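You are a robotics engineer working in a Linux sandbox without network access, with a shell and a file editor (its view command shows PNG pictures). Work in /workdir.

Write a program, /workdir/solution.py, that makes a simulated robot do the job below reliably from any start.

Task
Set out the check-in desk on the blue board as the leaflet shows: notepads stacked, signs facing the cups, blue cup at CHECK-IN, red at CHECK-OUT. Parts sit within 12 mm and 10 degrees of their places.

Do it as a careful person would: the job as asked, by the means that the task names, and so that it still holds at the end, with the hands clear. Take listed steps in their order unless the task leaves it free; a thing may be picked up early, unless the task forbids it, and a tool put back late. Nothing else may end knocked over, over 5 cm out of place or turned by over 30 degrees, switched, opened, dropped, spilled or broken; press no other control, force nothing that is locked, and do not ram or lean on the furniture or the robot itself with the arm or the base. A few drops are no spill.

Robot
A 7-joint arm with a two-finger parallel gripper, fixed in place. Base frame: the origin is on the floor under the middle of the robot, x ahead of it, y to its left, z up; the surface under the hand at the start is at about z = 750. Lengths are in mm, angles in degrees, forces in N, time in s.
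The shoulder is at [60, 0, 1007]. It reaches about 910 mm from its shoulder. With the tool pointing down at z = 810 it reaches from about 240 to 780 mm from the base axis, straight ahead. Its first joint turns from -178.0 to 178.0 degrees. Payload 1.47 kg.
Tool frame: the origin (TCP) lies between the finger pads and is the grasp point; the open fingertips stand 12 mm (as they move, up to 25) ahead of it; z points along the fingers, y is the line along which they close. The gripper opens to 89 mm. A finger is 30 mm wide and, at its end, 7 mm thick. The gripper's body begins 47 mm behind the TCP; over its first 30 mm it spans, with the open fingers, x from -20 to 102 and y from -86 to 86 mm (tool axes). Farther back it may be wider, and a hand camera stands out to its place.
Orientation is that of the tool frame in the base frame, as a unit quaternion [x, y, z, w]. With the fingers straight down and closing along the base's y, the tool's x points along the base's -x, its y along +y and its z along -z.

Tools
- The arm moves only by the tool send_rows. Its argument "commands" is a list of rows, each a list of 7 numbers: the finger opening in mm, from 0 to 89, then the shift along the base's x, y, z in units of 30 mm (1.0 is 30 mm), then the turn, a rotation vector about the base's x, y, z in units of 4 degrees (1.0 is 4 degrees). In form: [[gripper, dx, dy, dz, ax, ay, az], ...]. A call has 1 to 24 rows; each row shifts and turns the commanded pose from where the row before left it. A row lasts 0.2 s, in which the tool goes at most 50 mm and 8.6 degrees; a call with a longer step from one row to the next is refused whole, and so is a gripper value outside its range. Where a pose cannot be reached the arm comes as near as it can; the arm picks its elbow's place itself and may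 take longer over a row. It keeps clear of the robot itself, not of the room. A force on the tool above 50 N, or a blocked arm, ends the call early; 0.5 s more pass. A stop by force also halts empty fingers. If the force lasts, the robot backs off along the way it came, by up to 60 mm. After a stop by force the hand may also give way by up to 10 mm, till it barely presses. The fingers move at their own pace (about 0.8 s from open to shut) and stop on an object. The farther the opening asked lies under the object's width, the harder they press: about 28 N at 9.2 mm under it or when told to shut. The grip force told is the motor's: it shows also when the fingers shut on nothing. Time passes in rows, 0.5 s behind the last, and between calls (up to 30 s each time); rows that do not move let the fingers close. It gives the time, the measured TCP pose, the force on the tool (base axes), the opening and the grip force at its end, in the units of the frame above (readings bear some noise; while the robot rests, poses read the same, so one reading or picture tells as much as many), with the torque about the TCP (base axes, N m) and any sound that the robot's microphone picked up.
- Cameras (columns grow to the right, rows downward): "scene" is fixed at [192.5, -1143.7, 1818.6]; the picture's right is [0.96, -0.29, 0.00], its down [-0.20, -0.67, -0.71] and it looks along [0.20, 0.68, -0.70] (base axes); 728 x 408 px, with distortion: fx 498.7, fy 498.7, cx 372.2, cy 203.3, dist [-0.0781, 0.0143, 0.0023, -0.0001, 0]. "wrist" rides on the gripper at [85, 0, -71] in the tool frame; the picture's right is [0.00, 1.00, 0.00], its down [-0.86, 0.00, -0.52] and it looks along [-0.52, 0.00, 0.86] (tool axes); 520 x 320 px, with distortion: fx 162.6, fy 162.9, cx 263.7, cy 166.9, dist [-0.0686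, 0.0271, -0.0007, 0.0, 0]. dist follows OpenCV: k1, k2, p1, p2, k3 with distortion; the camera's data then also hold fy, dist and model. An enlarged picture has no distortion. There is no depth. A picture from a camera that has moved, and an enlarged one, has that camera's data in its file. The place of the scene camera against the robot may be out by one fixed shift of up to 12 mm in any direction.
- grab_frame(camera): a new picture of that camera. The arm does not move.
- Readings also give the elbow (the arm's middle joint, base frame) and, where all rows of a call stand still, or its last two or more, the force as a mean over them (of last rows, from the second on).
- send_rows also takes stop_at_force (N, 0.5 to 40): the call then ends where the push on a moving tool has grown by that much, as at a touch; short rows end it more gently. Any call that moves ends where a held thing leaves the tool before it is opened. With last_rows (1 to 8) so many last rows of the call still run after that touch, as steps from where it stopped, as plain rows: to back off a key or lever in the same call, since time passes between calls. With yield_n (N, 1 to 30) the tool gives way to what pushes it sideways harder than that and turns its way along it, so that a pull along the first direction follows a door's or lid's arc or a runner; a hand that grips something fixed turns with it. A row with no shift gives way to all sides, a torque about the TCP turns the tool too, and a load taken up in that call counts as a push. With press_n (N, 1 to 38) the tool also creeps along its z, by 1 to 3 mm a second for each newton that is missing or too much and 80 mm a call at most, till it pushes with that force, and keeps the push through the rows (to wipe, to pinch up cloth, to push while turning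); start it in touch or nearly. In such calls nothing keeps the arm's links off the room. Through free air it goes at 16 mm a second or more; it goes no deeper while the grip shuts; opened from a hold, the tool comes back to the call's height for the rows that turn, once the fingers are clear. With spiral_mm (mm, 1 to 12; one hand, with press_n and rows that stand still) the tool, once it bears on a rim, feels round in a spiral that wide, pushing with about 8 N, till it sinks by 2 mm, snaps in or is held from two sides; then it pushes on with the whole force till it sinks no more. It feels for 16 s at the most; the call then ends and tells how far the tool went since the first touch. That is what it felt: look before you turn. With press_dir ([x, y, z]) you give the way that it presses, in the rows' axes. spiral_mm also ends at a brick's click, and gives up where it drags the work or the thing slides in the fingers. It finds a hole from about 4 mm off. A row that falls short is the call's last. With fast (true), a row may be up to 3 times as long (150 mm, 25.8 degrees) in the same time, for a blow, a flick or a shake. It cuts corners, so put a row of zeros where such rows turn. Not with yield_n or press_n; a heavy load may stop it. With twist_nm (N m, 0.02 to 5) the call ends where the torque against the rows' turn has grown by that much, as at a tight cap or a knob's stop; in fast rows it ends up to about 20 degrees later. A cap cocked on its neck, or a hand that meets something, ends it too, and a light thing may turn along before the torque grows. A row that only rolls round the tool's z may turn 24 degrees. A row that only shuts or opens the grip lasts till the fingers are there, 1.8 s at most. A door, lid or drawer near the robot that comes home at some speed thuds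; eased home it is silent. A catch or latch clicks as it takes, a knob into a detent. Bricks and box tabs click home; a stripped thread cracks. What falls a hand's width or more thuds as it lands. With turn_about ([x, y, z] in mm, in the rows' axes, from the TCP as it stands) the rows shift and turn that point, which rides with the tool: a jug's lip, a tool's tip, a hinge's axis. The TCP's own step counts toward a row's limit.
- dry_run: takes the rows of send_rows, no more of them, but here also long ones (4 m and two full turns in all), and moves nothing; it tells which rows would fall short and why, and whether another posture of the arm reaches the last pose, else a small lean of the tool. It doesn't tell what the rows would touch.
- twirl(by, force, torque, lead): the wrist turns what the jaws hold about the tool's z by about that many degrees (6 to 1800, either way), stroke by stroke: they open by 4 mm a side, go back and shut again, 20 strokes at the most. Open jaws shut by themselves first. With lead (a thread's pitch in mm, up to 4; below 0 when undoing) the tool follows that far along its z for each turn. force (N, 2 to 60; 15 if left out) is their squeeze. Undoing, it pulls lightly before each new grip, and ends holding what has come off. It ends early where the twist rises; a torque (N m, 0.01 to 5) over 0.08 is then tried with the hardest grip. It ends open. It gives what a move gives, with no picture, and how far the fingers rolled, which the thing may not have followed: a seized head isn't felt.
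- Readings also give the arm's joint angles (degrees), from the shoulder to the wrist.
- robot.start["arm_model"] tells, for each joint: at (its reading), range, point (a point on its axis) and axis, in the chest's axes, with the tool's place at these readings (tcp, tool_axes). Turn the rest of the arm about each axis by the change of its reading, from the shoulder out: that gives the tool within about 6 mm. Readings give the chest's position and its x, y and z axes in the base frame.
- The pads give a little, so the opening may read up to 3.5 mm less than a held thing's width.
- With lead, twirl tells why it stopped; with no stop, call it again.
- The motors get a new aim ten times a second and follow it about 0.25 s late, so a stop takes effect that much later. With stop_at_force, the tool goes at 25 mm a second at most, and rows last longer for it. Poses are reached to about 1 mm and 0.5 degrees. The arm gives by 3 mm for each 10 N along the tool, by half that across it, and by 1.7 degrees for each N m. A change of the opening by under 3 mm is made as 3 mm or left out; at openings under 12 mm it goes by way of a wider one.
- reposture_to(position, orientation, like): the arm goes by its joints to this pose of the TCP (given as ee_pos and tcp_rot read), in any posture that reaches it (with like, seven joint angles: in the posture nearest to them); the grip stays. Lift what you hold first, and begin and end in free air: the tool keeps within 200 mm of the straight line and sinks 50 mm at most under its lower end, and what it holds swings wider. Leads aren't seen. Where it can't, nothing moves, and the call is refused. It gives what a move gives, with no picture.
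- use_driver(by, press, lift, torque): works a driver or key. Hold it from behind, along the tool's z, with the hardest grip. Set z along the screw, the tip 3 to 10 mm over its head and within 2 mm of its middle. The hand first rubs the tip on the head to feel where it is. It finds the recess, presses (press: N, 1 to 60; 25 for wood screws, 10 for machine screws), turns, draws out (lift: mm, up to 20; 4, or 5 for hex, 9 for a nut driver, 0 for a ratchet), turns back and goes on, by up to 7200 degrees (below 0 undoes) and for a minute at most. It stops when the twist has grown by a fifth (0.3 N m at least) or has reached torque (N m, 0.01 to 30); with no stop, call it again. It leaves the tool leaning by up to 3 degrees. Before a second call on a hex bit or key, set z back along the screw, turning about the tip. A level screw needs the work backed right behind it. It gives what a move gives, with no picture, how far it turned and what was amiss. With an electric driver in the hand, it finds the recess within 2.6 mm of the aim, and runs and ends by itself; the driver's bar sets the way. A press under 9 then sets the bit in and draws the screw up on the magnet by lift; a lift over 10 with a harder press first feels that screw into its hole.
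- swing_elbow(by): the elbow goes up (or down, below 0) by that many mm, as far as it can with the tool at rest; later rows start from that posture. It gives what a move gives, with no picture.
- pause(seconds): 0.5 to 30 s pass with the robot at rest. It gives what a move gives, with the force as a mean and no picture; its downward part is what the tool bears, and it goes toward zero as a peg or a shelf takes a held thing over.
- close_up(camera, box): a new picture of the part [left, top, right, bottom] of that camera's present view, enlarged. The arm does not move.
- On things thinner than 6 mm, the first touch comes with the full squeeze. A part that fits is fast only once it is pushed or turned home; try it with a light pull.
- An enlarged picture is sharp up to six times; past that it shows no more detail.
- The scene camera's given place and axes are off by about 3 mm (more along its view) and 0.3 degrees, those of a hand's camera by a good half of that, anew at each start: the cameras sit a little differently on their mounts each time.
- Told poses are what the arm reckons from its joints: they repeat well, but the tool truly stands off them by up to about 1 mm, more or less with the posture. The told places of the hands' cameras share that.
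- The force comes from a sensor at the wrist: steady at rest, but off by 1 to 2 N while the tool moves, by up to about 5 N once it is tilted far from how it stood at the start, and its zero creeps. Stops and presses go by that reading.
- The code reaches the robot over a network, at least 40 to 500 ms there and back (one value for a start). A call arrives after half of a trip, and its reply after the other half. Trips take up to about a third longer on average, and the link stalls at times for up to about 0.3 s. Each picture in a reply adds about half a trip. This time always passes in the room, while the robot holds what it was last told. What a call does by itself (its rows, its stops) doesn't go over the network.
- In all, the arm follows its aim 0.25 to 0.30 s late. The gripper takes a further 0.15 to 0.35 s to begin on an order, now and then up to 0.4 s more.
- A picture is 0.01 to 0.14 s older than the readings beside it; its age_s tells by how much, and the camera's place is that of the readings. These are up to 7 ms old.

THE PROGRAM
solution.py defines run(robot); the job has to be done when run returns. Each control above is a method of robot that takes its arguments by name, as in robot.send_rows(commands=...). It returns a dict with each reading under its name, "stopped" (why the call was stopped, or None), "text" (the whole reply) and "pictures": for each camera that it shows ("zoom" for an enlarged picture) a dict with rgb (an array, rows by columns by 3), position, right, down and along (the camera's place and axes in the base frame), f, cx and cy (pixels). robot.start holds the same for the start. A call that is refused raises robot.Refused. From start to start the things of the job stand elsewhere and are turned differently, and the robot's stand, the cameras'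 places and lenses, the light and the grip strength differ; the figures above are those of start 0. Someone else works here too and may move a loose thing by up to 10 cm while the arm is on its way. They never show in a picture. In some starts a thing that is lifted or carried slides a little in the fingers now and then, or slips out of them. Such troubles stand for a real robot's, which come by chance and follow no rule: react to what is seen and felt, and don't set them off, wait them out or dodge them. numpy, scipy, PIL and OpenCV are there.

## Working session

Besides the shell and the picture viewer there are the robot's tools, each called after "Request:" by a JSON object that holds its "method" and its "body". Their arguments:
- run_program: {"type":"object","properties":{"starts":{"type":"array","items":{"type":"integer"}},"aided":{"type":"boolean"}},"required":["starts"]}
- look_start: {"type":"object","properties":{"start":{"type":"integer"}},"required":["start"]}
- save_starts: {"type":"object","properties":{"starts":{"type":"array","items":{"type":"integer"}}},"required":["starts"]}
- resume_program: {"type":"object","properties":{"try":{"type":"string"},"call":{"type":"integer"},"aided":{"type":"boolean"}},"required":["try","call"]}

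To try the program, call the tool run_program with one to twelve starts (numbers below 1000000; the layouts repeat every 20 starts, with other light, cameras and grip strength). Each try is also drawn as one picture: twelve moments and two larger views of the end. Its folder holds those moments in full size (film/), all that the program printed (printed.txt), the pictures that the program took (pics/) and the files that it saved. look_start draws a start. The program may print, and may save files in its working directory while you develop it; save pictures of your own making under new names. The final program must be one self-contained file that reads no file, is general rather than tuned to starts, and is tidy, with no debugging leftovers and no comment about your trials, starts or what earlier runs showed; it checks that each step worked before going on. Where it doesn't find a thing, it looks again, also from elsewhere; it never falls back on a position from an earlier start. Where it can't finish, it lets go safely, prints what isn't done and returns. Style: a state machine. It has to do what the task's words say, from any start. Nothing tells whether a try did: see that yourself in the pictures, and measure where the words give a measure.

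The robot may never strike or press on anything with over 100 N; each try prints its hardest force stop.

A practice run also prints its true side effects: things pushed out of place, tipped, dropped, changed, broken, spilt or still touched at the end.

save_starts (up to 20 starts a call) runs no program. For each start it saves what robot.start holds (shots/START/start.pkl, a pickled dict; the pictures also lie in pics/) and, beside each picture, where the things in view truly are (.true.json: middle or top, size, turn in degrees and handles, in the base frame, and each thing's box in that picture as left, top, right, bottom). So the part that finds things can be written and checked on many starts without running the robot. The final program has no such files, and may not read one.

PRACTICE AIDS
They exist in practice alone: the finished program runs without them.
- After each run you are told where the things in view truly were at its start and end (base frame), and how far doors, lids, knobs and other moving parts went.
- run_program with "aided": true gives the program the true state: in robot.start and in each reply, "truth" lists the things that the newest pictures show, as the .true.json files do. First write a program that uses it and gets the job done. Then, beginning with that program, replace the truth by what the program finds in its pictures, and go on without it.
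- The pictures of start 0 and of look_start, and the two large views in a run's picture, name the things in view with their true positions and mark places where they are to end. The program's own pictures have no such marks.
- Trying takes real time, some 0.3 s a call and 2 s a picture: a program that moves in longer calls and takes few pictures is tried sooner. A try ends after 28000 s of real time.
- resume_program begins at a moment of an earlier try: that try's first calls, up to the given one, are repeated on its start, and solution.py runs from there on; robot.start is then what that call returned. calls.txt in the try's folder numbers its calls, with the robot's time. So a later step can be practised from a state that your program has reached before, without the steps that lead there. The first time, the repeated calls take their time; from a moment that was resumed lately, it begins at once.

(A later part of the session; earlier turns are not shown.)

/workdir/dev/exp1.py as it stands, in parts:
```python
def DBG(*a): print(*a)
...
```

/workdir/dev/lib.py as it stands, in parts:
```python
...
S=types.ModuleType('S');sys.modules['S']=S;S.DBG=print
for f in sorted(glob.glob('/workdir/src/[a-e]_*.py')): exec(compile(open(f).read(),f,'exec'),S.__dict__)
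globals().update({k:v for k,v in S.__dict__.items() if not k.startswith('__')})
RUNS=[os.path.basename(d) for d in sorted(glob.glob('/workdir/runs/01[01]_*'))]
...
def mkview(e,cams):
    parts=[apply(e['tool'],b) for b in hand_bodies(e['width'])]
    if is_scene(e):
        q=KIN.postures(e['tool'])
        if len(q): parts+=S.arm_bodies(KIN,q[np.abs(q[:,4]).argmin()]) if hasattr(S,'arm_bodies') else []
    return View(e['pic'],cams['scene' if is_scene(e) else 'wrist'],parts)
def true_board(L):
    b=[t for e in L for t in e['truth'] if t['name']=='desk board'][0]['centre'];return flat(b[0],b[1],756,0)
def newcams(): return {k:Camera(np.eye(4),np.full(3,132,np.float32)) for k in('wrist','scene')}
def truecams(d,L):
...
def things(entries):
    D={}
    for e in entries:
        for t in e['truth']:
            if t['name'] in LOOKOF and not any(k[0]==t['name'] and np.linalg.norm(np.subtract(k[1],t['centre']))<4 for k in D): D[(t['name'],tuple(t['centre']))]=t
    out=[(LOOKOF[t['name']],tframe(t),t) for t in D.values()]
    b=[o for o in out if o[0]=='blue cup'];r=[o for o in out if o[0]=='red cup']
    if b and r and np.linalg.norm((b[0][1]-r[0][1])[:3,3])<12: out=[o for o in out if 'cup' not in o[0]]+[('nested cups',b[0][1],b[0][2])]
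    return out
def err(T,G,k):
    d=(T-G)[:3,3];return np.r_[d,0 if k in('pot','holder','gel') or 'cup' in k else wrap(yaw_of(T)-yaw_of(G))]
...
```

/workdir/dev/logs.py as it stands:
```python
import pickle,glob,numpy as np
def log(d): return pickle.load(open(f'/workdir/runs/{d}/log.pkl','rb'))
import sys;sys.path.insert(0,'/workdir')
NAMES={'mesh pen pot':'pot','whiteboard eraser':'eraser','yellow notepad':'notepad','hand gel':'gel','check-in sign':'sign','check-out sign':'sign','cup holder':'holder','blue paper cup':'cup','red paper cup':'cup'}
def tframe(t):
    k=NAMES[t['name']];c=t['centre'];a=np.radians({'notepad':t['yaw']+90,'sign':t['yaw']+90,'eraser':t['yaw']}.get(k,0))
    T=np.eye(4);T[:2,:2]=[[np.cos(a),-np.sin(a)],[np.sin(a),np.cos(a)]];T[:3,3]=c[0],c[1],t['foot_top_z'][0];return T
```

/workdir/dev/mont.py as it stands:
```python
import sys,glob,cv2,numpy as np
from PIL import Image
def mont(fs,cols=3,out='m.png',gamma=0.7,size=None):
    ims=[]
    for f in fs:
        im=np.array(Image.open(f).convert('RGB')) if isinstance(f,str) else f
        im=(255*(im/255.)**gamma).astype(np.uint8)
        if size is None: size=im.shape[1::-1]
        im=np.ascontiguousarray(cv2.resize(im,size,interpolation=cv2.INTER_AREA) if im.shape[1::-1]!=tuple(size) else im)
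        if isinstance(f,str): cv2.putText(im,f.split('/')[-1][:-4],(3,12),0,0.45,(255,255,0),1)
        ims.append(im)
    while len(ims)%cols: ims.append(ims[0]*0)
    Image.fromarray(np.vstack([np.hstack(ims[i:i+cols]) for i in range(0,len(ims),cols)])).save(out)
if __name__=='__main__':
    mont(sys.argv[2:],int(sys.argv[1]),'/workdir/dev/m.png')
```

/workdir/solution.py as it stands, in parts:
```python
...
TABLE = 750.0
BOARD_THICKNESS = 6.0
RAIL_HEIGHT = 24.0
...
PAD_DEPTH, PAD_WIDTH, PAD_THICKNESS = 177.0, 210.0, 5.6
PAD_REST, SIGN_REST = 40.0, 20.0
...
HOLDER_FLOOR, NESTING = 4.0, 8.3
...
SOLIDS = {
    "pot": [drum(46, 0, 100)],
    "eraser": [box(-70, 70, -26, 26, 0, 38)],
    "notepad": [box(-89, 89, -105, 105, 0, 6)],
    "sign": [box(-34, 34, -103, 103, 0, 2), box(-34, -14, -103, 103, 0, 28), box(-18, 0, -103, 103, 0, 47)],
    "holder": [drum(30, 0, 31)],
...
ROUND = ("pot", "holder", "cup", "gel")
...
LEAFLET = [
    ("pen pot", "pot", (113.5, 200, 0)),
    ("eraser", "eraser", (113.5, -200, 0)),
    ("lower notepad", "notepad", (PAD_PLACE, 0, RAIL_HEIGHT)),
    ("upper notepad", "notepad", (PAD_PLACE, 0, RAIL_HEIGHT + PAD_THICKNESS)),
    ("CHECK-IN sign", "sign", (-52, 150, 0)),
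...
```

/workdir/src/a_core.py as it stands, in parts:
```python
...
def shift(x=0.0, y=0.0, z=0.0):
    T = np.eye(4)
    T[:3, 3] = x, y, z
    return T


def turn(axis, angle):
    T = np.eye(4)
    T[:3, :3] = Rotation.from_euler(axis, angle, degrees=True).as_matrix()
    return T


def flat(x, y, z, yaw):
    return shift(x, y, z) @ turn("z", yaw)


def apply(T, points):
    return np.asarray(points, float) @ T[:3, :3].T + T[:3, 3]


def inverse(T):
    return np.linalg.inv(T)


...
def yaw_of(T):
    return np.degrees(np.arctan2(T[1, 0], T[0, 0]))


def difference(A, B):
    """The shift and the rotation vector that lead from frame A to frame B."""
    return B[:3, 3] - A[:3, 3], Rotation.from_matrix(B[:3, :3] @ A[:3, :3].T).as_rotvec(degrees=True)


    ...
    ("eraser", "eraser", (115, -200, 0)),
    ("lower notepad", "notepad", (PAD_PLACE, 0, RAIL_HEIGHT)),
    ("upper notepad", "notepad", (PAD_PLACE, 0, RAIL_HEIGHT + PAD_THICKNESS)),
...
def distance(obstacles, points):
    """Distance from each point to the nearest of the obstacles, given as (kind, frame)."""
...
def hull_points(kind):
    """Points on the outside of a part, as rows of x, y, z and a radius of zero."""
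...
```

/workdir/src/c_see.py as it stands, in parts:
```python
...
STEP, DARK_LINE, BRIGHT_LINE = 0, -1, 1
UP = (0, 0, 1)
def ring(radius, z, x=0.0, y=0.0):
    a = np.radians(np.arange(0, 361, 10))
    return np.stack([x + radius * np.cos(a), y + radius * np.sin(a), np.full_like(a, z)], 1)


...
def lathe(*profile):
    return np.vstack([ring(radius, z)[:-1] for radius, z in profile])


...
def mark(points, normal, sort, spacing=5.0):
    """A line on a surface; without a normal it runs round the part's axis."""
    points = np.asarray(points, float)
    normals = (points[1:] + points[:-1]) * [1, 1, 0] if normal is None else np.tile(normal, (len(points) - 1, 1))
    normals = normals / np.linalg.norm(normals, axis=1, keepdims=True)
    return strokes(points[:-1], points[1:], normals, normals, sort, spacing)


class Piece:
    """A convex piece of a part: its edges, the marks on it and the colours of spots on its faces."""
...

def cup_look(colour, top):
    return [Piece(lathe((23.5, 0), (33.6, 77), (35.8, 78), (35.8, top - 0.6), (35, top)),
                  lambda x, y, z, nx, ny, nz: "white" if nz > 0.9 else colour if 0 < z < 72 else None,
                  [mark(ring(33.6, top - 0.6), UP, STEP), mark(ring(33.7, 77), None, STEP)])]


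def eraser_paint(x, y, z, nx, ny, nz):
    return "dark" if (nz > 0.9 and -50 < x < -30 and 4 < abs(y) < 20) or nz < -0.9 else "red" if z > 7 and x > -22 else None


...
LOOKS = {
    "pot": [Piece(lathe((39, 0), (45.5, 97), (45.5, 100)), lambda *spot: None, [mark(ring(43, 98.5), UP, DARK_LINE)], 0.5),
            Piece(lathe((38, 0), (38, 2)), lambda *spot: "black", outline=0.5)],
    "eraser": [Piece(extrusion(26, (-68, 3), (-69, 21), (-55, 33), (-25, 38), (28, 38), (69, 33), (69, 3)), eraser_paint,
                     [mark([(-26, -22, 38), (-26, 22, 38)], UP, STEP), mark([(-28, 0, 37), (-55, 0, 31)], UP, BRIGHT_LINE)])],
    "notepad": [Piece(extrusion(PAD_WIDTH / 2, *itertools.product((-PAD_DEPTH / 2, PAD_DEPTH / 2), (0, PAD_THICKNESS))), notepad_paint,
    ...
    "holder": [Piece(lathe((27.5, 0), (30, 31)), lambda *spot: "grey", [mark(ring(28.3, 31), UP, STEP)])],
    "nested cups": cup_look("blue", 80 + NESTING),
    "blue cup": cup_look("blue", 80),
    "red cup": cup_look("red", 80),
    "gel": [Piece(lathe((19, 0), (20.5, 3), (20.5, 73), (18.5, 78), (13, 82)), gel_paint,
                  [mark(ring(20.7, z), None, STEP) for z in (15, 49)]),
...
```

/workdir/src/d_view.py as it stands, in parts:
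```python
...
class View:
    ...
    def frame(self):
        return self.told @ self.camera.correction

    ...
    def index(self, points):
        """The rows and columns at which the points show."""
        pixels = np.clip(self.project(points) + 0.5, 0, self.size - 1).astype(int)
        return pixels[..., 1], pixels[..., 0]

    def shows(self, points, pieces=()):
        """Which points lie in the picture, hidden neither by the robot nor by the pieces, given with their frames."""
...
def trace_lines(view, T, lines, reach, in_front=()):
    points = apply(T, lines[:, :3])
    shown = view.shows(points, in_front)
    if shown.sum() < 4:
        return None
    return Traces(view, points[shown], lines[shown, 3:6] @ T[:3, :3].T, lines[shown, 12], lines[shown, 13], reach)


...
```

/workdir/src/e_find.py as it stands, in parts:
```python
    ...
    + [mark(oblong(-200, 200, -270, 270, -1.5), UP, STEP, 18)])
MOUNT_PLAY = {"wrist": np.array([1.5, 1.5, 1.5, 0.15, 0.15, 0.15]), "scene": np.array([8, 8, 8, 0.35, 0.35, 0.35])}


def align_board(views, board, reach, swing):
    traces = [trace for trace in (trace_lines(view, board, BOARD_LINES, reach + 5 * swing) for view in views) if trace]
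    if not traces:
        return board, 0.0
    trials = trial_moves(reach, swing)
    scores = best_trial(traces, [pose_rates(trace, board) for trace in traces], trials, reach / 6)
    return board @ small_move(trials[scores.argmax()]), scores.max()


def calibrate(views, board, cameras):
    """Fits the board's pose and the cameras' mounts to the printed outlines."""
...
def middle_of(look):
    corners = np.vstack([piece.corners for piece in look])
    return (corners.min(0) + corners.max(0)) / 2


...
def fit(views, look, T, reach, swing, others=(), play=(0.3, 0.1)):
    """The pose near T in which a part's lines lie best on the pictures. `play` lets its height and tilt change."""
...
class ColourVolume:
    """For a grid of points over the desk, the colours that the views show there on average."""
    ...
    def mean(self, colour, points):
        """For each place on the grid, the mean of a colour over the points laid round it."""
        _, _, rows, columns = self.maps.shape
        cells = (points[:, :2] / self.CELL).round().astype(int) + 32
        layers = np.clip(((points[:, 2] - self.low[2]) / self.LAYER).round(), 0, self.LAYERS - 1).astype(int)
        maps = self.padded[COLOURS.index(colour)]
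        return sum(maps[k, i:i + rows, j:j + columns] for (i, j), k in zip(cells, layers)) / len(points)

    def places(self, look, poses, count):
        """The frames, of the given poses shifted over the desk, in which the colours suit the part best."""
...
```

```bash
cd /workdir; python3 - <<'EOF'
p='src/c_see.py';s=open(p).read()
a=s.index("def cup_look");b=s.index("def eraser_paint")
s=s[:a]+'''def cup_look(colour, foot, rim):
    """A cup, or one cup in another."""
    neck = foot + 77
    wall = Piece(lathe((23.5, foot), (33.6, neck), (35.8, neck + 1), (35.8, rim - 0.6), (35, rim)),
                 lambda x, y, z, nx, ny, nz: "white" if nz > 0.9 else colour if foot < z < neck - 5 else None,
                 [mark(ring(33.6, rim - 0.6), UP, STEP), mark(ring(33.7, neck), None, STEP)])
    return [wall]


'''+s[b:]
s=s.replace('''    "nested cups": cup_look("blue", 80 + NESTING),
    "blue cup": cup_look("blue", 80),
    "red cup": cup_look("red", 80),
''','''    "blue cup": cup_look("blue", 0, 80),
    "red cup": cup_look("red", 0, 80),
    "nested blue cup": cup_look("blue", 0, 80 + NESTING),
    "nested red cup": cup_look("blue", -NESTING, 80),
''')
open(p,'w').write(s)
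p='dev/lib.py';s=open(p).read()
s=s.replace("'nested cups'","'nested blue cup'").replace("[a-e]_*.py","[a-g]_*.py")
open(p,'w').write(s)
p='src/e_find.py';s=open(p).read()
s=s.replace('''def align_board(''','''def balance(views, camera):
    """Takes the paler spots in front of the robot for white; most of them are the desk's top."""
    points = np.array(list(itertools.product(range(230, 800, 12), range(-450, 350, 12), [TABLE])))
    seen = np.vstack([view.rgb[view.index(points)][view.shows(points)] for view in views if view.camera is camera])
    paleness = seen.min(1)
    camera.white = np.median(seen[paleness > np.percentile(paleness, 50)], 0)


def align_board(''')
s+='''

def find_board(views, cameras):
    """The board's frame, or None. Calibrates the cameras on the way."""
    for camera in cameras.values():
        balance(views, camera)
    volume = ColourVolume(views, *WORK_AREA)
    mask = cv2.morphologyEx((volume.maps[COLOURS.index("board"), 0] > 0.4).astype(np.uint8), cv2.MORPH_OPEN, np.ones((3, 3)))
    count, labels = cv2.connectedComponents(cv2.morphologyEx(mask, cv2.MORPH_CLOSE, np.ones((7, 7))))
    if count < 2:
        return None
    cells = np.argwhere(labels == np.bincount(labels[labels > 0]).argmax())
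    middle, sides, angle = cv2.minAreaRect((volume.low[:2] + volume.CELL * cells).astype(np.float32))
    guess = flat(*middle, TABLE + BOARD_THICKNESS, angle + 90 * (sides[0] > sides[1]))
    close = [view for view in views if view.camera is cameras["wrist"]]
    board, _ = max((align_board(close, guess @ turn("z", half), 18, 3) for half in (0, 180)), key=lambda found: found[1])
    board, share = calibrate(views, board, cameras)
    return board if share > 0.3 else None
'''
s=s.replace('MOUNT_PLAY = {','WORK_AREA = (170, -800), (920, 650)\nMOUNT_PLAY = {')
open(p,'w').write(s)
EOF
cat > src/f_desk.py <<'EOF'


# --------------------------------------------------------------------------
# What is where on the desk
# --------------------------------------------------------------------------

CONVINCING = 0.3
LEVELS = {"notepad": (PAD_REST, 0, RAIL_HEIGHT, RAIL_HEIGHT + PAD_THICKNESS), "sign": (SIGN_REST, 0), "cup": (0, HOLDER_FLOOR)}
BEARERS = {"notepad": ("notepad rest", "rack", "notepad"), "cup": ("holder", "cup")}
GOES_ON = {"upper notepad": "lower notepad", "blue cup": "CHECK-IN holder", "red cup": "CHECK-OUT holder"}


@dataclass(eq=False)
class Part:
    name: str
    kind: str
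    place: np.ndarray          # the frame that the leaflet gives it
    frame: np.ndarray = None   # where it was last known to be
    located: bool = False      # whether that is believed to hold now
    searches: int = 0
    tries: int = 0

    @property
    def swing(self):
        """By how much its heading is in doubt when it is looked for."""
        return 0 if self.kind in ROUND else 7

    def offset(self, frame):
        """Its distance and its angle from a frame."""
        move, spin = difference(frame, self.frame)
        if self.kind in ROUND:
            return np.linalg.norm(move), np.degrees(np.arccos(np.clip(frame[:3, 2] @ self.frame[:3, 2], -1, 1)))
        return np.linalg.norm(move), np.linalg.norm(spin)


class Desk:
    def __init__(self, board):
        self.board = board
        self.parts = [Part(name, kind, board @ shift(*place)) for name, kind, place in LEAFLET]
        self.fixtures = [("floor", shift(0, 0, board[2, 3])), ("rack", board)]
        self.blue, self.red = self.part("blue cup"), self.part("red cup")
        self.nested = False

    def part(self, name):
        return next((part for part in self.parts if part.name == name), None)

    def moving_with(self, part):
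        return [self.blue, self.red] if self.nested and part is self.blue else [part]

    def look(self, part):
        if part.kind == "cup" and self.nested:
            return LOOKS["nested " + part.name]
        return LOOKS[part.name if part.name in LOOKS else part.kind]

    def note(self, part, frame):
        part.frame, part.located = frame, True
        if part.kind == "cup" and self.nested:
            other, rise = (self.red, NESTING) if part is self.blue else (self.blue, -NESTING)
            other.frame, other.located = frame @ shift(0, 0, rise), True

    def doubt(self, part):
        for doubted in [self.blue, self.red] if part.kind == "cup" else [part]:
            doubted.located = False

    def target(self, part):
        """Where to set the part down: a cup goes where its holder truly stands."""
        if part.kind == "cup":
            return flat(*self.part(GOES_ON[part.name]).frame[:2, 3], part.place[2, 3], yaw_of(part.place))
        return part.place

    def is_placed(self, part, distance=7.0, angle=5.0):
        if not part.located or (part is self.red and self.nested):
            return False
        return all(np.less(part.offset(part.place), (distance, angle)))

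    def is_covered(self, part):
        """Whether the part that belongs on this one lies on it."""
        return any(GOES_ON.get(other.name) == part.name and other.located and part.frame is not None
                   and np.linalg.norm((other.frame - part.frame)[:3, 3]) < 15 for other in self.parts)

    def obstacles(self, without=()):
        """The parts, the fixtures, and the room behind them all that is left to the leaflet."""
        standing = [part for part in self.parts if part.frame is not None]
        back = max([320] + [apply(inverse(self.board), part.frame[:3, 3])[0] + 45 for part in standing if part.kind in ROUND])
        return (self.fixtures + [("screen", self.board @ shift(back, 0, -BOARD_THICKNESS) @ turn("y", 27))]
                + [(part.kind, part.frame) for part in standing if part not in without])

    def around(self, part, frame):
        """The obstacles to the hand while it has the part in this frame; not what bears the part or lies in it."""
        hull = apply(frame, hull_points(part.kind)[:, :3])
        return [o for o in self.obstacles([part]) if o[0] not in BEARERS.get(part.kind, ()) or distance([o], hull).min() > 8]

    def in_front_of(self, part):
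        """The pieces of other parts that may hide this one."""
        return [(piece, other.frame) for other in self.parts for piece in self.look(other)
                if other.located and other is not part and other.kind != "pot"
                and not (self.nested and other.kind == part.kind == "cup")]

    def levels(self, kind, point):
        """The heights at which a part of this kind can stand over a point."""
        on_board = (np.abs(apply(inverse(self.board), point)[:2]) < (200, 270)).all()
        return TABLE + BOARD_THICKNESS * on_board + np.array(LEVELS.get(kind, [0]))

    def is_vacant(self, part, frame):
        """Whether no other part stands where this one would."""
        core = apply(frame, middle_of(self.look(part)))[None]
        others = [(other.kind, other.frame) for other in self.parts if other.located and other is not part
                  and other.kind not in BEARERS.get(part.kind, ())[:1] and other.name != GOES_ON.get(part.name)]
        return distance(others, core)[0] > 8

    def sight(self, part, views, frame, reach=12, play=(0.3, 0.1)):
        return fit(views, self.look(part), frame, reach, part.swing, self.in_front_of(part), play)

    def pin_down(self, part, views, guess):
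        """The best sighting near a rough guess, standing level on what is there."""
        along = (-22, 0, 22) if part.kind == "sign" else (0,)
        rough = max((self.sight(part, views, guess @ shift(0, y), play=(3, 0.1)) for y in along), key=lambda s: s.score).frame
        levels = self.levels(part.kind, rough[:3, 3])
        return self.sight(part, views, flat(*rough[:2, 3], levels[np.abs(levels - rough[2, 3]).argmin()], yaw_of(rough)), 8)

    def search(self, part, views, volume):
        headings = range(0, 360, 10) if part.swing else [0]
        poses = [flat(0, 0, TABLE + 2 + level, yaw) for level in LEVELS.get(part.kind, [0])[:2] for yaw in headings]
        guesses = [T for T, _ in volume.places(self.look(part), poses, 10) if self.is_vacant(part, T)]
        sightings = [self.pin_down(part, views, T) for T in guesses[:5]]
        DBG("  search", part.name, [(s.frame[:3, 3].round().tolist(), round(s.edges, 2), round(s.colours, 2)) for s in sightings])
        return max((s for s in sightings if self.is_vacant(part, s.frame)), key=lambda s: s.score, default=None)

    def find(self, views):
        """Looks for the parts that are not located: where they were, then anywhere."""
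        volume = None
        for anywhere in (False, True):
            for part in sorted(self.parts, key=lambda part: part is self.blue):
                if part.located or (part.frame is None and not anywhere):
                    continue
                if part.kind == "cup":
                    self.nested = part is self.blue and not self.red.located
                    if self.nested and not anywhere and part.offset(self.red.frame)[0] > 2 * NESTING:
                        continue
                if anywhere:
                    volume = volume or ColourVolume(views, *WORK_AREA)
                    sighting = self.search(part, views, volume)
                else:
                    sighting = self.sight(part, views, part.frame)
                DBG("  found?", part.name, anywhere, sighting and (sighting.frame[:3, 3].round(1), round(yaw_of(sighting.frame), 1), round(sighting.edges, 2), round(sighting.colours, 2), round(sighting.coverage, 1)))
                if sighting and sighting.score > CONVINCING:
                    if part.frame is None and part.kind + " rest" in SOLIDS:
                        self.fixtures.append((part.kind + " rest", sighting.frame))
                    self.note(part, sighting.frame)
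EOF
cd dev; cat > t10.py <<'EOF'
from lib import *
import collections
S.DBG=lambda *a:OUT.append(a)
def report(desk,th,label):
    line=[]
    for p in desk.parts:
        if not p.located: line.append(p.name+' MISSING');continue
        c=[o for o in th if (o[0]==p.kind or p.name in o[0] or (p.kind=='cup' and 'nested' in o[0]))]
        o=min(c,key=lambda o:np.linalg.norm((o[1]-p.frame)[:3,3]));e=err(p.frame,o[1],o[0])
        if 'nested' in o[0] and p.name=='red cup': e[2]-=NESTING
        E[label,p.kind].append(e)
        if np.abs(e).max()>3: line.append(f'{p.name} {e.round(1)}')
    print('  ',label,line,'nested',desk.nested)
    if line:
        for a in OUT:
            if any(len(a)>1 and isinstance(a[1],str) and l.startswith(a[1]) for l in line): print(*a)
    for a in OUT:
        if a[0]=='  found?' and a[3]: Q[label,a[1]].append(a[3][2:])
    OUT.clear()
E=collections.defaultdict(list);Q=collections.defaultdict(list)
for d in RUNS[int(sys.argv[1])::2]:
    OUT=[];L=log(d);cams=newcams();t0=time.time();tc=truecams(d,L)
    V=[mkview(e,cams) for e in L[:20] if 'tile' in e['tag'] or e['tag']=='survey0:scene']
    B=find_board(V,cams);t1=time.time()
    print(d,err(B,true_board(L),'b').round(1),'white',[(cams[k].white/tc[k].white).round(2) for k in cams],OUT[-1][-1])
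    desk=Desk(B);desk.find(V);report(desk,things(L[:20]),'start');t2=time.time()
    if L[-1]['tag'].startswith('final') and not d.endswith('start8'):
        V=[mkview(e,cams) for e in L[-20:] if 'tile' in e['tag'] or e['tag'] in('final0:scene','final1:wide')]
        for p in desk.parts: p.frame=p.place;p.located=p.kind=='holder' or p.name=='lower notepad'
        desk.find(V);report(desk,things(L[-20:]),'final')
    print('   times',round(t1-t0,1),round(t2-t1,1),round(time.time()-t2,1))
for k in E: print(k,np.mean(E[k],0).round(1),np.abs(E[k]).max(0).round(1))
for k in Q: print(k,np.min(Q[k],0),np.max(Q[k],0))
EOF
python3 t10.py 0 > f1.txt & python3 t10.py 1 > f2.txt; wait; cat f1.txt; head -40 f2.txt
```

```text
010_start1 [-0.4 -1.5 -0.  -0.1] white [array([0.96, 0.96, 0.96], dtype=float32), array([0.88, 0.87, 0.88], dtype=float32)] 0.82
   start ['blue cup [-1.  -1.5  3.1  0. ]', 'red cup [-1.  -1.5  3.1  0. ]'] nested True
  search red cup [([483.0, 295.0, 754.0], np.float64(0.17), 0.46), ([561.0, 264.0, 754.0], np.float64(0.09), 0.54), ([464.0, 258.0, 754.0], np.float64(0.11), 0.63), ([442.0, -378.0, 754.0], np.float64(0.06), 0.36), ([388.0, -358.0, 754.0], np.float64(0.11), 0.51)]
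  found? red cup True (array([464.1, 258.4, 754. ]), np.float64(0.0), np.float64(0.11), 0.63, np.float64(3.8))
  search blue cup [([722.0, 177.0, 753.0], np.float64(0.48), 0.84), ([718.0, 177.0, 750.0], np.float64(0.29), 0.74), ([722.0, 178.0, 753.0], np.float64(0.46), 0.84), ([722.0, 177.0, 753.0], np.float64(0.47), 0.84), ([724.0, 184.0, 754.0], np.float64(0.25), 0.79)]
  found? blue cup True (array([722. , 177.5, 753.1]), np.float64(0.0), np.float64(0.48), 0.84, np.float64(6.2))
   final ['blue cup [ 0.3 -4.5 -0.   0. ]', 'red cup [-1.6  3.7  0.   0. ]'] nested False
  found? red cup False (array([ 302.4, -197.3,  760. ]), np.float64(-0.1), np.float64(0.69), 0.75, np.float64(0.8))
  found? blue cup False (array([302.3,  95.5, 760. ]), np.float64(-0.1), np.float64(0.51), 0.68, np.float64(1.0))
   times 1.9 16.3 1.4
010_start19 [-0.  -0.7 -0.  -0.1] white [array([1.01, 1.02, 1.02], dtype=float32), array([0.86, 0.86, 0.89], dtype=float32)] 0.83
   start [] nested True
   final ['blue cup MISSING', 'red cup [-2.   3.6  0.   0. ]'] nested False
  found? red cup False (array([ 301. , -146.4,  760. ]), np.float64(-0.1), np.float64(0.58), 0.56, np.float64(1.2))
  found? blue cup False (array([302.6, 153.4, 760. ]), np.float64(-0.1), np.float64(0.57), 0.43, np.float64(1.0))
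  search blue cup [([304.0, 150.0, 756.0], np.float64(0.58), 0.43), ([305.0, 152.0, 756.0], np.float64(0.58), 0.43), ([294.0, 174.0, 756.0], np.float64(0.27), 0.13), ([350.0, 174.0, 756.0], np.float64(0.23), 0.24), ([304.0, 151.0, 756.0], np.float64(0.58), 0.43)]
  found? blue cup True (array([303.6, 150.5, 756. ]), np.float64(0.0), np.float64(0.58), 0.43, np.float64(1.0))
   times 2.0 18.0 2.3
011_start3 [-0.1  0.8 -0.   0.1] white [array([1.  , 0.99, 0.99], dtype=float32), array([0.79, 0.81, 0.8 ], dtype=float32)] 0.83
   start [] nested True
   final ['blue cup [-0.5 -4.2 -0.   0. ]', 'red cup [-1.5  4.2  0.   0. ]'] nested False
  found? red cup False (array([ 301.5, -195.8,  760. ]), np.float64(0.1), np.float64(0.55), 0.58, np.float64(1.0))
  found? blue cup False (array([302.5,  95.8, 760. ]), np.float64(0.1), np.float64(0.64), 0.71, np.float64(0.8))
   times 2.0 16.5 1.4
011_start4 [-0.  -0.3 -0.  -0.1] white [array([0.99, 0.99, 0.99], dtype=float32), array([0.96, 0.97, 0.97], dtype=float32)] 0.83
   start ['blue cup [-0.5 -1.   3.1  0. ]', 'red cup [-0.5 -1.   3.1  0. ]'] nested True
  search red cup [([265.0, -456.0, 754.0], np.float64(0.12), 0.18), ([375.0, -387.0, 754.0], np.float64(0.16), 0.39)]
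  found? red cup True (array([ 374.7, -387.1,  754. ]), np.float64(-0.0), np.float64(0.16), 0.39, np.float64(3.4))
  search blue cup [([719.0, 100.0, 753.0], np.float64(0.53), 0.82), ([687.0, 92.0, 754.0], np.float64(0.08), 0.43), ([721.0, 98.0, 754.0], np.float64(0.32), 0.81), ([726.0, 109.0, 754.0], np.float64(0.16), 0.74), ([686.0, 60.0, 754.0], np.float64(0.09), 0.31)]
  found? blue cup True (array([718.5, 100. , 753.1]), np.float64(-0.0), np.float64(0.53), 0.82, np.float64(6.3))
   final ['CHECK-IN holder [ 3.3 -1.  -0.   0. ]', 'blue cup [ 0.  -0.8 -4.   0. ]', 'red cup [  0.  299.2   4.3   0. ]'] nested True
  found? red cup False (array([ 302.8, -249.9,  760. ]), np.float64(-0.1), np.float64(0.68), 0.41, np.float64(1.2))
  search red cup []
  found? red cup True None
  search blue cup [([303.0, 49.0, 756.0], np.float64(0.61), 0.62), ([301.0, 53.0, 760.0], np.float64(0.58), 0.61), ([319.0, 48.0, 756.0], np.float64(0.29), 0.53), ([303.0, 49.0, 756.0], np.float64(0.62), 0.62), ([267.0, 59.0, 756.0], np.float64(0.16), 0.23)]
  found? blue cup True (array([303. ,  49.2, 756. ]), np.float64(0.0), np.float64(0.62), 0.62, np.float64(1.3))
   times 1.8 16.5 3.1
011_start6 [-0.7 -2.3 -0.  -0.4] white [array([1.05, 1.05, 1.05], dtype=float32), array([1.  , 0.99, 0.98], dtype=float32)] 0.8
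   start ['CHECK-IN sign [19.7 -6.8 -0.  -0.2]', 'CHECK-OUT sign [ 1.5 -4.5 -0.5 -0.3]', 'CHECK-IN holder [-0.1 -3.7  0.2  0. ]', 'CHECK-OUT holder [-0.5 -4.3  0.   0. ]', 'blue cup [ 1.2 -3.7  0.6  0. ]', 'red cup [ 1.2 -3.7  0.6  0. ]', 'hand gel [-1.7 -3.3 -0.3  0. ]'] nested True
  search CHECK-IN sign [([752.0, -456.0, 770.0], np.float64(0.37), 0.83), ([739.0, -471.0, 750.0], np.float64(0.3), 0.86), ([728.0, 254.0, 770.0], np.float64(0.15), 0.73), ([830.0, -186.0, 750.0], np.float64(0.09), 0.77), ([774.0, 43.0, 750.0], np.float64(0.23), 0.45)]
  found? CHECK-IN sign True (array([ 751.7, -455.8,  770. ]), np.float64(-98.2), np.float64(0.37), 0.83, np.float64(3.7))
  search CHECK-OUT sign [([729.0, 240.0, 770.0], np.float64(0.55), 0.93), ([746.0, 240.0, 770.0], np.float64(0.34), 0.93), ([729.0, 240.0, 770.0], np.float64(0.55), 0.93), ([729.0, 195.0, 770.0], np.float64(0.17), 0.57), ([717.0, 195.0, 770.0], np.float64(0.16), 0.57)]
  found? CHECK-OUT sign True (array([728.5, 239.5, 769.5]), np.float64(90.7), np.float64(0.55), 0.93, np.float64(5.9))
  search CHECK-IN holder [([715.0, -11.0, 750.0], np.float64(0.61), 0.87), ([731.0, -149.0, 750.0], np.float64(0.62), 0.84), ([359.0, 538.0, 750.0], np.float64(0.18), 0.65), ([849.0, -237.0, 750.0], np.float64(0.24), 0.63), ([198.0, 105.0, 750.0], np.float64(0.16), 0.39)]
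  found? CHECK-IN holder True (array([714.9, -10.7, 750.2]), np.float64(0.0), np.float64(0.61), 0.87, np.float64(7.6))
  search CHECK-OUT holder [([731.0, -149.0, 750.0], np.float64(0.62), 0.84), ([359.0, 538.0, 750.0], np.float64(0.18), 0.65), ([849.0, -237.0, 750.0], np.float64(0.24), 0.63), ([198.0, 105.0, 750.0], np.float64(0.16), 0.39), ([207.0, 190.0, 750.0], np.float64(0.15), 0.5)]
  found? CHECK-OUT holder True (array([ 730.5, -149.3,  750. ]), np.float64(-0.0), np.float64(0.62), 0.84, np.float64(7.9))
  search red cup [([556.0, 223.0, 754.0], np.float64(0.13), 0.49), ([488.0, 221.0, 754.0], np.float64(0.13), 0.49), ([519.0, 222.0, 754.0], np.float64(0.11), 0.49), ([399.0, 417.0, 754.0], np.float64(0.09), 0.92), ([278.0, 419.0, 754.0], np.float64(0.15), 0.85)]
  found? red cup True (array([278.1, 418.6, 754. ]), np.float64(-0.0), np.float64(0.15), 0.85, np.float64(2.8))
  search hand gel [([701.0, -296.0, 750.0], np.float64(0.52), 0.79), ([728.0, -266.0, 750.0], np.float64(0.09), 0.3), ([743.0, -350.0, 750.0], np.float64(0.08), 0.3), ([688.0, -239.0, 750.0], np.float64(0.08), 0.27), ([660.0, -297.0, 750.0], np.float64(0.14), 0.32)]
  found? hand gel True (array([ 701.3, -296.3,  749.7]), np.float64(-0.0), np.float64(0.52), 0.79, np.float64(6.3))
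  search blue cup [([706.0, 108.0, 751.0], np.float64(0.55), 0.79), ([668.0, 117.0, 754.0], np.float64(0.09), 0.36), ([699.0, 148.0, 754.0], np.float64(0.09), 0.32), ([713.0, 113.0, 750.0], np.float64(0.21), 0.76), ([686.0, 78.0, 750.0], np.float64(0.1), 0.32)]
  found? blue cup True (array([706.2, 108.3, 750.6]), np.float64(0.0), np.float64(0.55), 0.79, np.float64(6.2))
   final ['eraser [-1.9 -3.   0.8 -0.3]', 'lower notepad [-0.7 -5.  -0.  -0.4]', 'upper notepad [-1.1 -3.2  1.1 -0.3]', 'blue cup [ 1.6 -1.3 -4.   0. ]', 'red cup [ -0.4 297.7   4.3   0. ]', 'hand gel MISSING'] nested True
  found? eraser False (array([ 558.1, -300. ,  756.8]), np.float64(-0.3), np.float64(0.69), 0.97, np.float64(8.0))
  found? upper notepad False (array([ 540.9, -101.2,  787.1]), np.float64(-0.3), np.float64(0.72), 0.96, np.float64(6.8))
  found? red cup False (array([ 302.1, -250.2,  760.1]), np.float64(-0.4), np.float64(0.81), 0.21, np.float64(1.0))
  found? hand gel False (array([312.3, -99.1, 756. ]), np.float64(-0.4), np.float64(0.55), 0.47, np.float64(0.7))
  search red cup [([646.0, -268.0, 754.0], np.float64(0.07), 0.33)]
  found? red cup True (array([ 646.3, -268.1,  754. ]), np.float64(0.0), np.float64(0.07), 0.33, np.float64(7.5))
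  search hand gel [([312.0, -99.0, 756.0], np.float64(0.55), 0.47), ([877.0, 280.0, 750.0], np.float64(0.06), 0.09), ([662.0, -100.0, 750.0], np.float64(0.08), 0.14), ([662.0, -74.0, 750.0], np.float64(0.08), 0.14), ([659.0, -55.0, 750.0], np.float64(0.06), 0.14)]
  found? hand gel True (array([312.3, -98.9, 756. ]), np.float64(-0.0), np.float64(0.55), 0.47, np.float64(0.7))
  search blue cup [([346.0, 39.0, 756.0], np.float64(0.33), 0.17), ([334.0, 34.0, 756.0], np.float64(0.4), 0.2), ([304.0, 49.0, 756.0], np.float64(0.75), 0.42)]
  found? blue cup True (array([303.6,  48.7, 756. ]), np.float64(-0.0), np.float64(0.75), 0.42, np.float64(0.2))
   times 2.5 16.6 3.9
011_start8 [-0.2 -1.1 -0.  -0.1] white [array([0.97, 0.96, 0.96], dtype=float32), array([0.89, 0.89, 0.9 ], dtype=float32)] 0.84
   start [] nested True
   times 1.6 17.7 0.0
('start', 'pot') [-0.7 -0.7  0.   0. ] [2.5 2.4 0.2 0. ]
('start', 'eraser') [-0.7 -1.   0.   0.2] [1.5 2.8 0.4 1.3]
('start', 'notepad') [-0.8 -0.7 -0.5 -0.4] [2.4 2.1 0.8 0.8]
('start', 'sign') [ 1.7 -1.4 -0.2 -0.1] [19.7  6.8  0.5  0.4]
('start', 'holder') [-0.2 -1.2  0.2  0. ] [0.8 4.3 0.4 0. ]
('start', 'cup') [ 0.1 -1.3  1.8  0. ] [1.3 3.7 3.1 0. ]
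('start', 'gel') [-0.6 -0.8 -0.   0. ] [1.7 3.3 0.3 0. ]
('final', 'pot') [ 0.1 -1.  -0.2  0. ] [0.5 2.8 0.4 0. ]
('final', 'eraser') [-0.8 -1.   0.9 -0.1] [1.9 3.  1.1 0.7]
('final', 'notepad') [-0.7 -1.1  0.7 -0.1] [1.6 5.  2.6 0.4]
('final', 'sign') [-0.8  0.  -0.  -0.3] [2.9 2.7 0.1 1.4]
('final', 'holder') [ 1.9 -0.7  0.   0. ] [3.3 2.3 0.  0. ]
('final', 'cup') [-0.5 66.4  0.1  0. ] [  2.  299.2   4.3   0. ]
('final', 'gel') [ 0.1 -0.2  0.   0. ] [0.6 0.7 0.1 0. ]
('start', 'pen pot') [0.56 0.99 4.5 ] [0.59 1.   5.6 ]
('start', 'eraser') [0.49 0.94 4.7 ] [0.57 0.96 5.1 ]
('start', 'lower notepad') [0.7  0.95 2.3 ] [0.77 0.98 2.9 ]
('start', 'upper notepad') [0.68 0.95 2.3 ] [0.77 0.98 2.9 ]
('start', 'CHECK-IN sign') [0.37 0.83 3.7 ] [0.65 0.95 5.8 ]
('start', 'CHECK-OUT sign') [0.53 0.92 4.2 ] [0.64 0.95 6.  ]
('start', 'CHECK-IN holder') [0.57 0.87 7.  ] [0.64 0.93 8.7 ]
('start', 'CHECK-OUT holder') [0.54 0.84 6.6 ] [0.62 0.91 8.3 ]
('start', 'red cup') [0.11 0.35 2.8 ] [0.17 0.85 3.8 ]
('start', 'hand gel') [0.47 0.79 5.9 ] [0.54 0.87 6.3 ]
('start', 'blue cup') [0.48 0.78 5.7 ] [0.61 0.84 6.3 ]
('final', 'pen pot') [0.48 1.   6.7 ] [0.5 1.  7.1]
('final', 'eraser') [0.59 0.92 6.4 ] [0.69 0.97 8.  ]
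('final', 'upper notepad') [0.6  0.96 6.  ] [0.73 0.98 6.8 ]
('final', 'CHECK-IN sign') [0.42 0.64 0.6 ] [0.52 0.86 2.  ]
('final', 'CHECK-OUT sign') [0.5  0.68 1.6 ] [0.64 0.89 2.8 ]
('final', 'red cup') [0.07 0.21 0.8 ] [0.81 0.75 7.5 ]
('final', 'hand gel') [0.49 0.47 0.7 ] [0.55 0.8  1.8 ]
('final', 'blue cup') [0.51 0.42 0.2 ] [0.75 0.71 1.3 ]
010_start12 [-1.2 -0.8 -0.  -0.1] white [array([0.99, 0.97, 0.98], dtype=float32), array([0.86, 0.85, 0.87], dtype=float32)] 0.83
   start [] nested True
   final ['upper notepad [-2.2  0.3  3.8 -0. ]', 'CHECK-IN sign MISSING'] nested False
  found? upper notepad False (array([ 539.8, -198.7,  783.8]), np.float64(-0.0), np.float64(0.61), 0.96, np.float64(7.4))
  found? CHECK-IN sign False (array([388.3, -55.3, 756. ]), np.float64(-0.5), np.float64(0.39), 0.71, np.float64(1.8))
  search CHECK-IN sign [([458.0, -407.0, 756.0], np.float64(0.16), 0.26), ([835.0, -356.0, 750.0], np.float64(0.09), 0.61), ([458.0, -366.0, 756.0], np.float64(0.22), 0.2), ([782.0, -397.0, 750.0], np.float64(0.17), 0.67), ([831.0, -52.0, 750.0], np.float64(0.12), 0.73)]
  found? CHECK-IN sign True (array([ 782.5, -396.7,  749.9]), np.float64(178.3), np.float64(0.17), 0.67, np.float64(5.6))
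   times 1.7 15.9 6.5
010_start2 [-0.6  0.8 -0.   0. ] white [array([0.96, 0.96, 0.96], dtype=float32), array([0.91, 0.88, 0.89], dtype=float32)] 0.8
   start [] nested True
   final ['CHECK-IN holder [ 3.3  1.8 -0.   0. ]', 'blue cup [-0.8 -5.  -0.   0. ]', 'red cup [-0.8  6.5  0.   0. ]'] nested False
  found? red cup False (array([ 302.2, -194.5,  760. ]), np.float64(0.0), np.float64(0.62), 0.57, np.float64(0.4))
  found? blue cup False (array([302.2,  94. , 760. ]), np.float64(0.0), np.float64(0.63), 0.67, np.float64(0.8))
   times 2.3 16.0 1.3
011_start32 [ 0.9 -0.9 -0.  -0.1] white [array([0.95, 0.94, 0.94], dtype=float32), array([0.92, 0.92, 0.92], dtype=float32)] 0.81
   start [] nested True
   final ['lower notepad [-0.1 -3.   0.  -0.1]', 'CHECK-IN sign MISSING', 'CHECK-IN holder [ 3.1 -0.7 -0.   0. ]', 'blue cup [-1.1 -3.4 -0.   0. ]', 'hand gel MISSING'] nested False
  found? CHECK-IN sign False (array([389.4, -44.9, 756. ]), np.float64(0.4), np.float64(0.36), 0.68, np.float64(1.2))
  found? hand gel False (array([ 302.1, -188.7,  756. ]), np.float64(-0.1), np.float64(0.51), 0.14, np.float64(0.4))
  found? blue cup False (array([301.9, -53.4, 760. ]), np.float64(-0.1), np.float64(0.51), 0.65, np.float64(1.6))
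  search CHECK-IN sign [([458.0, -366.0, 756.0], np.float64(0.24), 0.22), ([458.0, -386.0, 756.0], np.float64(0.19), 0.3), ([833.0, -330.0, 750.0], np.float64(0.08), 0.66), ([836.0, -320.0, 750.0], np.float64(0.1), 0.61), ([794.0, -65.0, 750.0], np.float64(0.16), 0.84)]
  found? CHECK-IN sign True (array([794.3, -64.8, 749.8]), np.float64(178.2), np.float64(0.16), 0.84, np.float64(8.0))
  search hand gel [([839.0, -54.0, 750.0], np.float64(0.16), 0.16), ([870.0, 177.0, 750.0], np.float64(0.02), 0.1), ([881.0, 204.0, 750.0], np.float64(0.03), 0.09), ([831.0, 187.0, 750.0], np.float64(0.03), 0.1), ([663.0, -115.0, 750.0], np.float64(0.07), 0.13)]
  found? hand gel True (array([839.4, -54.1, 750.1]), np.float64(0.0), np.float64(0.16), 0.16, np.float64(6.3))
   times 2.0 16.5 8.6
011_start5 [-0.1 -1.4  0.  -0.2] white [array([0.98, 0.98, 0.98], dtype=float32), array([0.93, 0.92, 0.94], dtype=float32)] 0.84
   start [] nested True
   final ['CHECK-IN holder [ 3.3 -1.  -0.   0. ]'] nested False
   times 2.4 14.4 1.8
011_start7 [-0.8 -0.1 -0.   0. ] white [array([0.98, 0.98, 0.98], dtype=float32), array([0.96, 0.97, 0.98], dtype=float32)] 0.82
   start ['blue cup [-1.9  0.2  3.1  0. ]', 'red cup [-1.9  0.2  3.1  0. ]'] nested True
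  search red cup [([396.0, 423.0, 750.0], np.float64(0.14), 0.76), ([331.0, -397.0, 750.0], np.float64(0.14), 0.5), ([276.0, 422.0, 754.0], np.float64(0.16), 0.82), ([563.0, 224.0, 754.0], np.float64(0.11), 0.31)]
  found? red cup True (array([275.7, 422.2, 754. ]), np.float64(0.0), np.float64(0.16), 0.82, np.float64(2.8))
  search blue cup [([725.0, 90.0, 753.0], np.float64(0.49), 0.8), ([713.0, 93.0, 754.0], np.float64(0.15), 0.68), ([725.0, 115.0, 754.0], np.float64(0.09), 0.58), ([706.0, 65.0, 750.0], np.float64(0.1), 0.45), ([668.0, 55.0, 750.0], np.float64(0.09), 0.31)]
  found? blue cup True (array([725.1,  90.2, 753.1]), np.float64(-0.0), np.float64(0.49), 0.8, np.float64(6.3))
   final ['CHECK-IN sign [-3.1 -0.2  0.1 -0.4]', 'blue cup [-0.8 -1.1 -4.   0. ]', 'red cup [ -0.8 299.9   4.3   0. ]', 'hand gel [-3.2 -0.9  0.   0. ]'] nested True
  found? CHECK-IN sign False (array([388.9,  49.8, 756.1]), np.float64(-0.4), np.float64(0.42), 0.8, np.float64(1.4))
  found? red cup False (array([ 302. , -250.2,  760. ]), np.float64(0.0), np.float64(0.72), 0.21, np.float64(1.0))
  found? hand gel False (array([312.5, -98.5, 756. ]), np.float64(0.0), np.float64(0.45), 0.55, np.float64(1.1))
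  search red cup []
```

```bash
cd /workdir/dev; cat > t11.py <<'EOF'
from lib import *
D=[]
for d in RUNS[:8]:
    L=log(d);cams=truecams(d,L)
    for es in (L[:20],[e for e in L if e['tag'] in('hover blue cup:zoom','hover blue cup:wide')]):
        o=[o for o in things(es) if o[0]=='nested blue cup']
        if o: D+=[('n',mkview(e,cams),o[0][1]) for e in es if e['tag'].endswith(('tile','zoom'))]
    es=[e for e in L if e['tag'] in('placed red cup:zoom','placed red cup:wide')]
    o=[o for o in things(es) if o[0]=='red cup']
    if o: D+=[('r',mkview(e,cams),o[0][1]) for e in es if e['tag'].endswith(('tile','zoom'))]
def q(tr): 
    return ((tr.strengths*np.exp(-.5*(tr.places/np.maximum(.7*tr.scale,.7)[:,None])**2)).max(1)@tr.weight,tr.weight.sum())
for which,top in(('n',88.3),('r',80)):
  for sort in (STEP,BRIGHT_LINE):
    print(which,sort);rs=np.arange(32,37.1,.5)
    print('    ',rs)
    for dz in np.arange(-2,5,1.):
        row=[]
        for r in rs:
            a=np.array([q(t) for t in (trace_lines(v,T,mark(ring(r,top+dz),UP,sort),3) for w,v,T in D if w==which) if t]).sum(0);row.append(a[0]/a[1])
        print(dz,np.round(row,2))
EOF
python3 t11.py
```

```text
n 0
     [32.  32.5 33.  33.5 34.  34.5 35.  35.5 36.  36.5 37. ]
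-2.0 [0.31 0.33 0.35 0.38 0.42 0.47 0.52 0.52 0.47 0.43 0.4 ]
-1.0 [0.32 0.4  0.46 0.46 0.43 0.42 0.45 0.51 0.53 0.49 0.4 ]
0.0 [0.29 0.43 0.56 0.59 0.5  0.37 0.35 0.46 0.53 0.5  0.39]
1.0 [0.27 0.41 0.56 0.61 0.53 0.41 0.39 0.42 0.44 0.4  0.34]
2.0 [0.28 0.37 0.46 0.53 0.53 0.5  0.44 0.39 0.35 0.31 0.28]
3.0 [0.27 0.33 0.39 0.45 0.48 0.47 0.42 0.37 0.33 0.28 0.24]
4.0 [0.28 0.31 0.35 0.38 0.4  0.38 0.36 0.34 0.32 0.28 0.24]
n 1
     [32.  32.5 33.  33.5 34.  34.5 35.  35.5 36.  36.5 37. ]
-2.0 [0.15 0.2  0.26 0.29 0.31 0.33 0.33 0.3  0.26 0.2  0.14]
-1.0 [0.07 0.11 0.19 0.29 0.4  0.46 0.46 0.39 0.27 0.16 0.08]
0.0 [0.03 0.06 0.12 0.25 0.43 0.57 0.57 0.43 0.25 0.12 0.05]
1.0 [0.04 0.07 0.14 0.25 0.4  0.52 0.53 0.43 0.27 0.14 0.06]
2.0 [0.08 0.13 0.19 0.25 0.32 0.37 0.39 0.37 0.3  0.21 0.12]
3.0 [0.13 0.16 0.19 0.21 0.23 0.25 0.28 0.29 0.27 0.23 0.18]
4.0 [0.15 0.16 0.16 0.16 0.17 0.19 0.21 0.22 0.22 0.21 0.19]
r 0
     [32.  32.5 33.  33.5 34.  34.5 35.  35.5 36.  36.5 37. ]
-2.0 [0.2  0.33 0.48 0.54 0.53 0.53 0.55 0.6  0.67 0.67 0.52]
-1.0 [0.22 0.38 0.52 0.61 0.66 0.59 0.49 0.59 0.7  0.65 0.46]
0.0 [0.28 0.41 0.55 0.68 0.69 0.6  0.55 0.58 0.6  0.51 0.36]
1.0 [0.35 0.44 0.54 0.64 0.7  0.66 0.57 0.49 0.43 0.38 0.31]
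2.0 [0.39 0.44 0.52 0.61 0.66 0.62 0.5  0.38 0.31 0.29 0.29]
3.0 [0.43 0.45 0.49 0.52 0.54 0.51 0.43 0.34 0.28 0.26 0.27]
4.0 [0.43 0.43 0.41 0.4  0.4  0.4  0.38 0.34 0.29 0.25 0.25]
r 1
     [32.  32.5 33.  33.5 34.  34.5 35.  35.5 36.  36.5 37. ]
-2.0 [0.13 0.09 0.1  0.18 0.31 0.48 0.56 0.51 0.38 0.25 0.15]
-1.0 [0.07 0.05 0.08 0.18 0.37 0.58 0.66 0.54 0.33 0.17 0.08]
0.0 [0.06 0.07 0.13 0.27 0.44 0.58 0.59 0.46 0.28 0.14 0.07]
1.0 [0.1  0.16 0.24 0.33 0.4  0.44 0.44 0.38 0.28 0.17 0.08]
2.0 [0.2  0.25 0.28 0.28 0.28 0.3  0.33 0.33 0.28 0.2  0.11]
3.0 [0.25 0.24 0.21 0.19 0.19 0.21 0.25 0.28 0.27 0.22 0.15]
4.0 [0.21 0.18 0.15 0.14 0.14 0.16 0.2  0.23 0.24 0.23 0.19]
```

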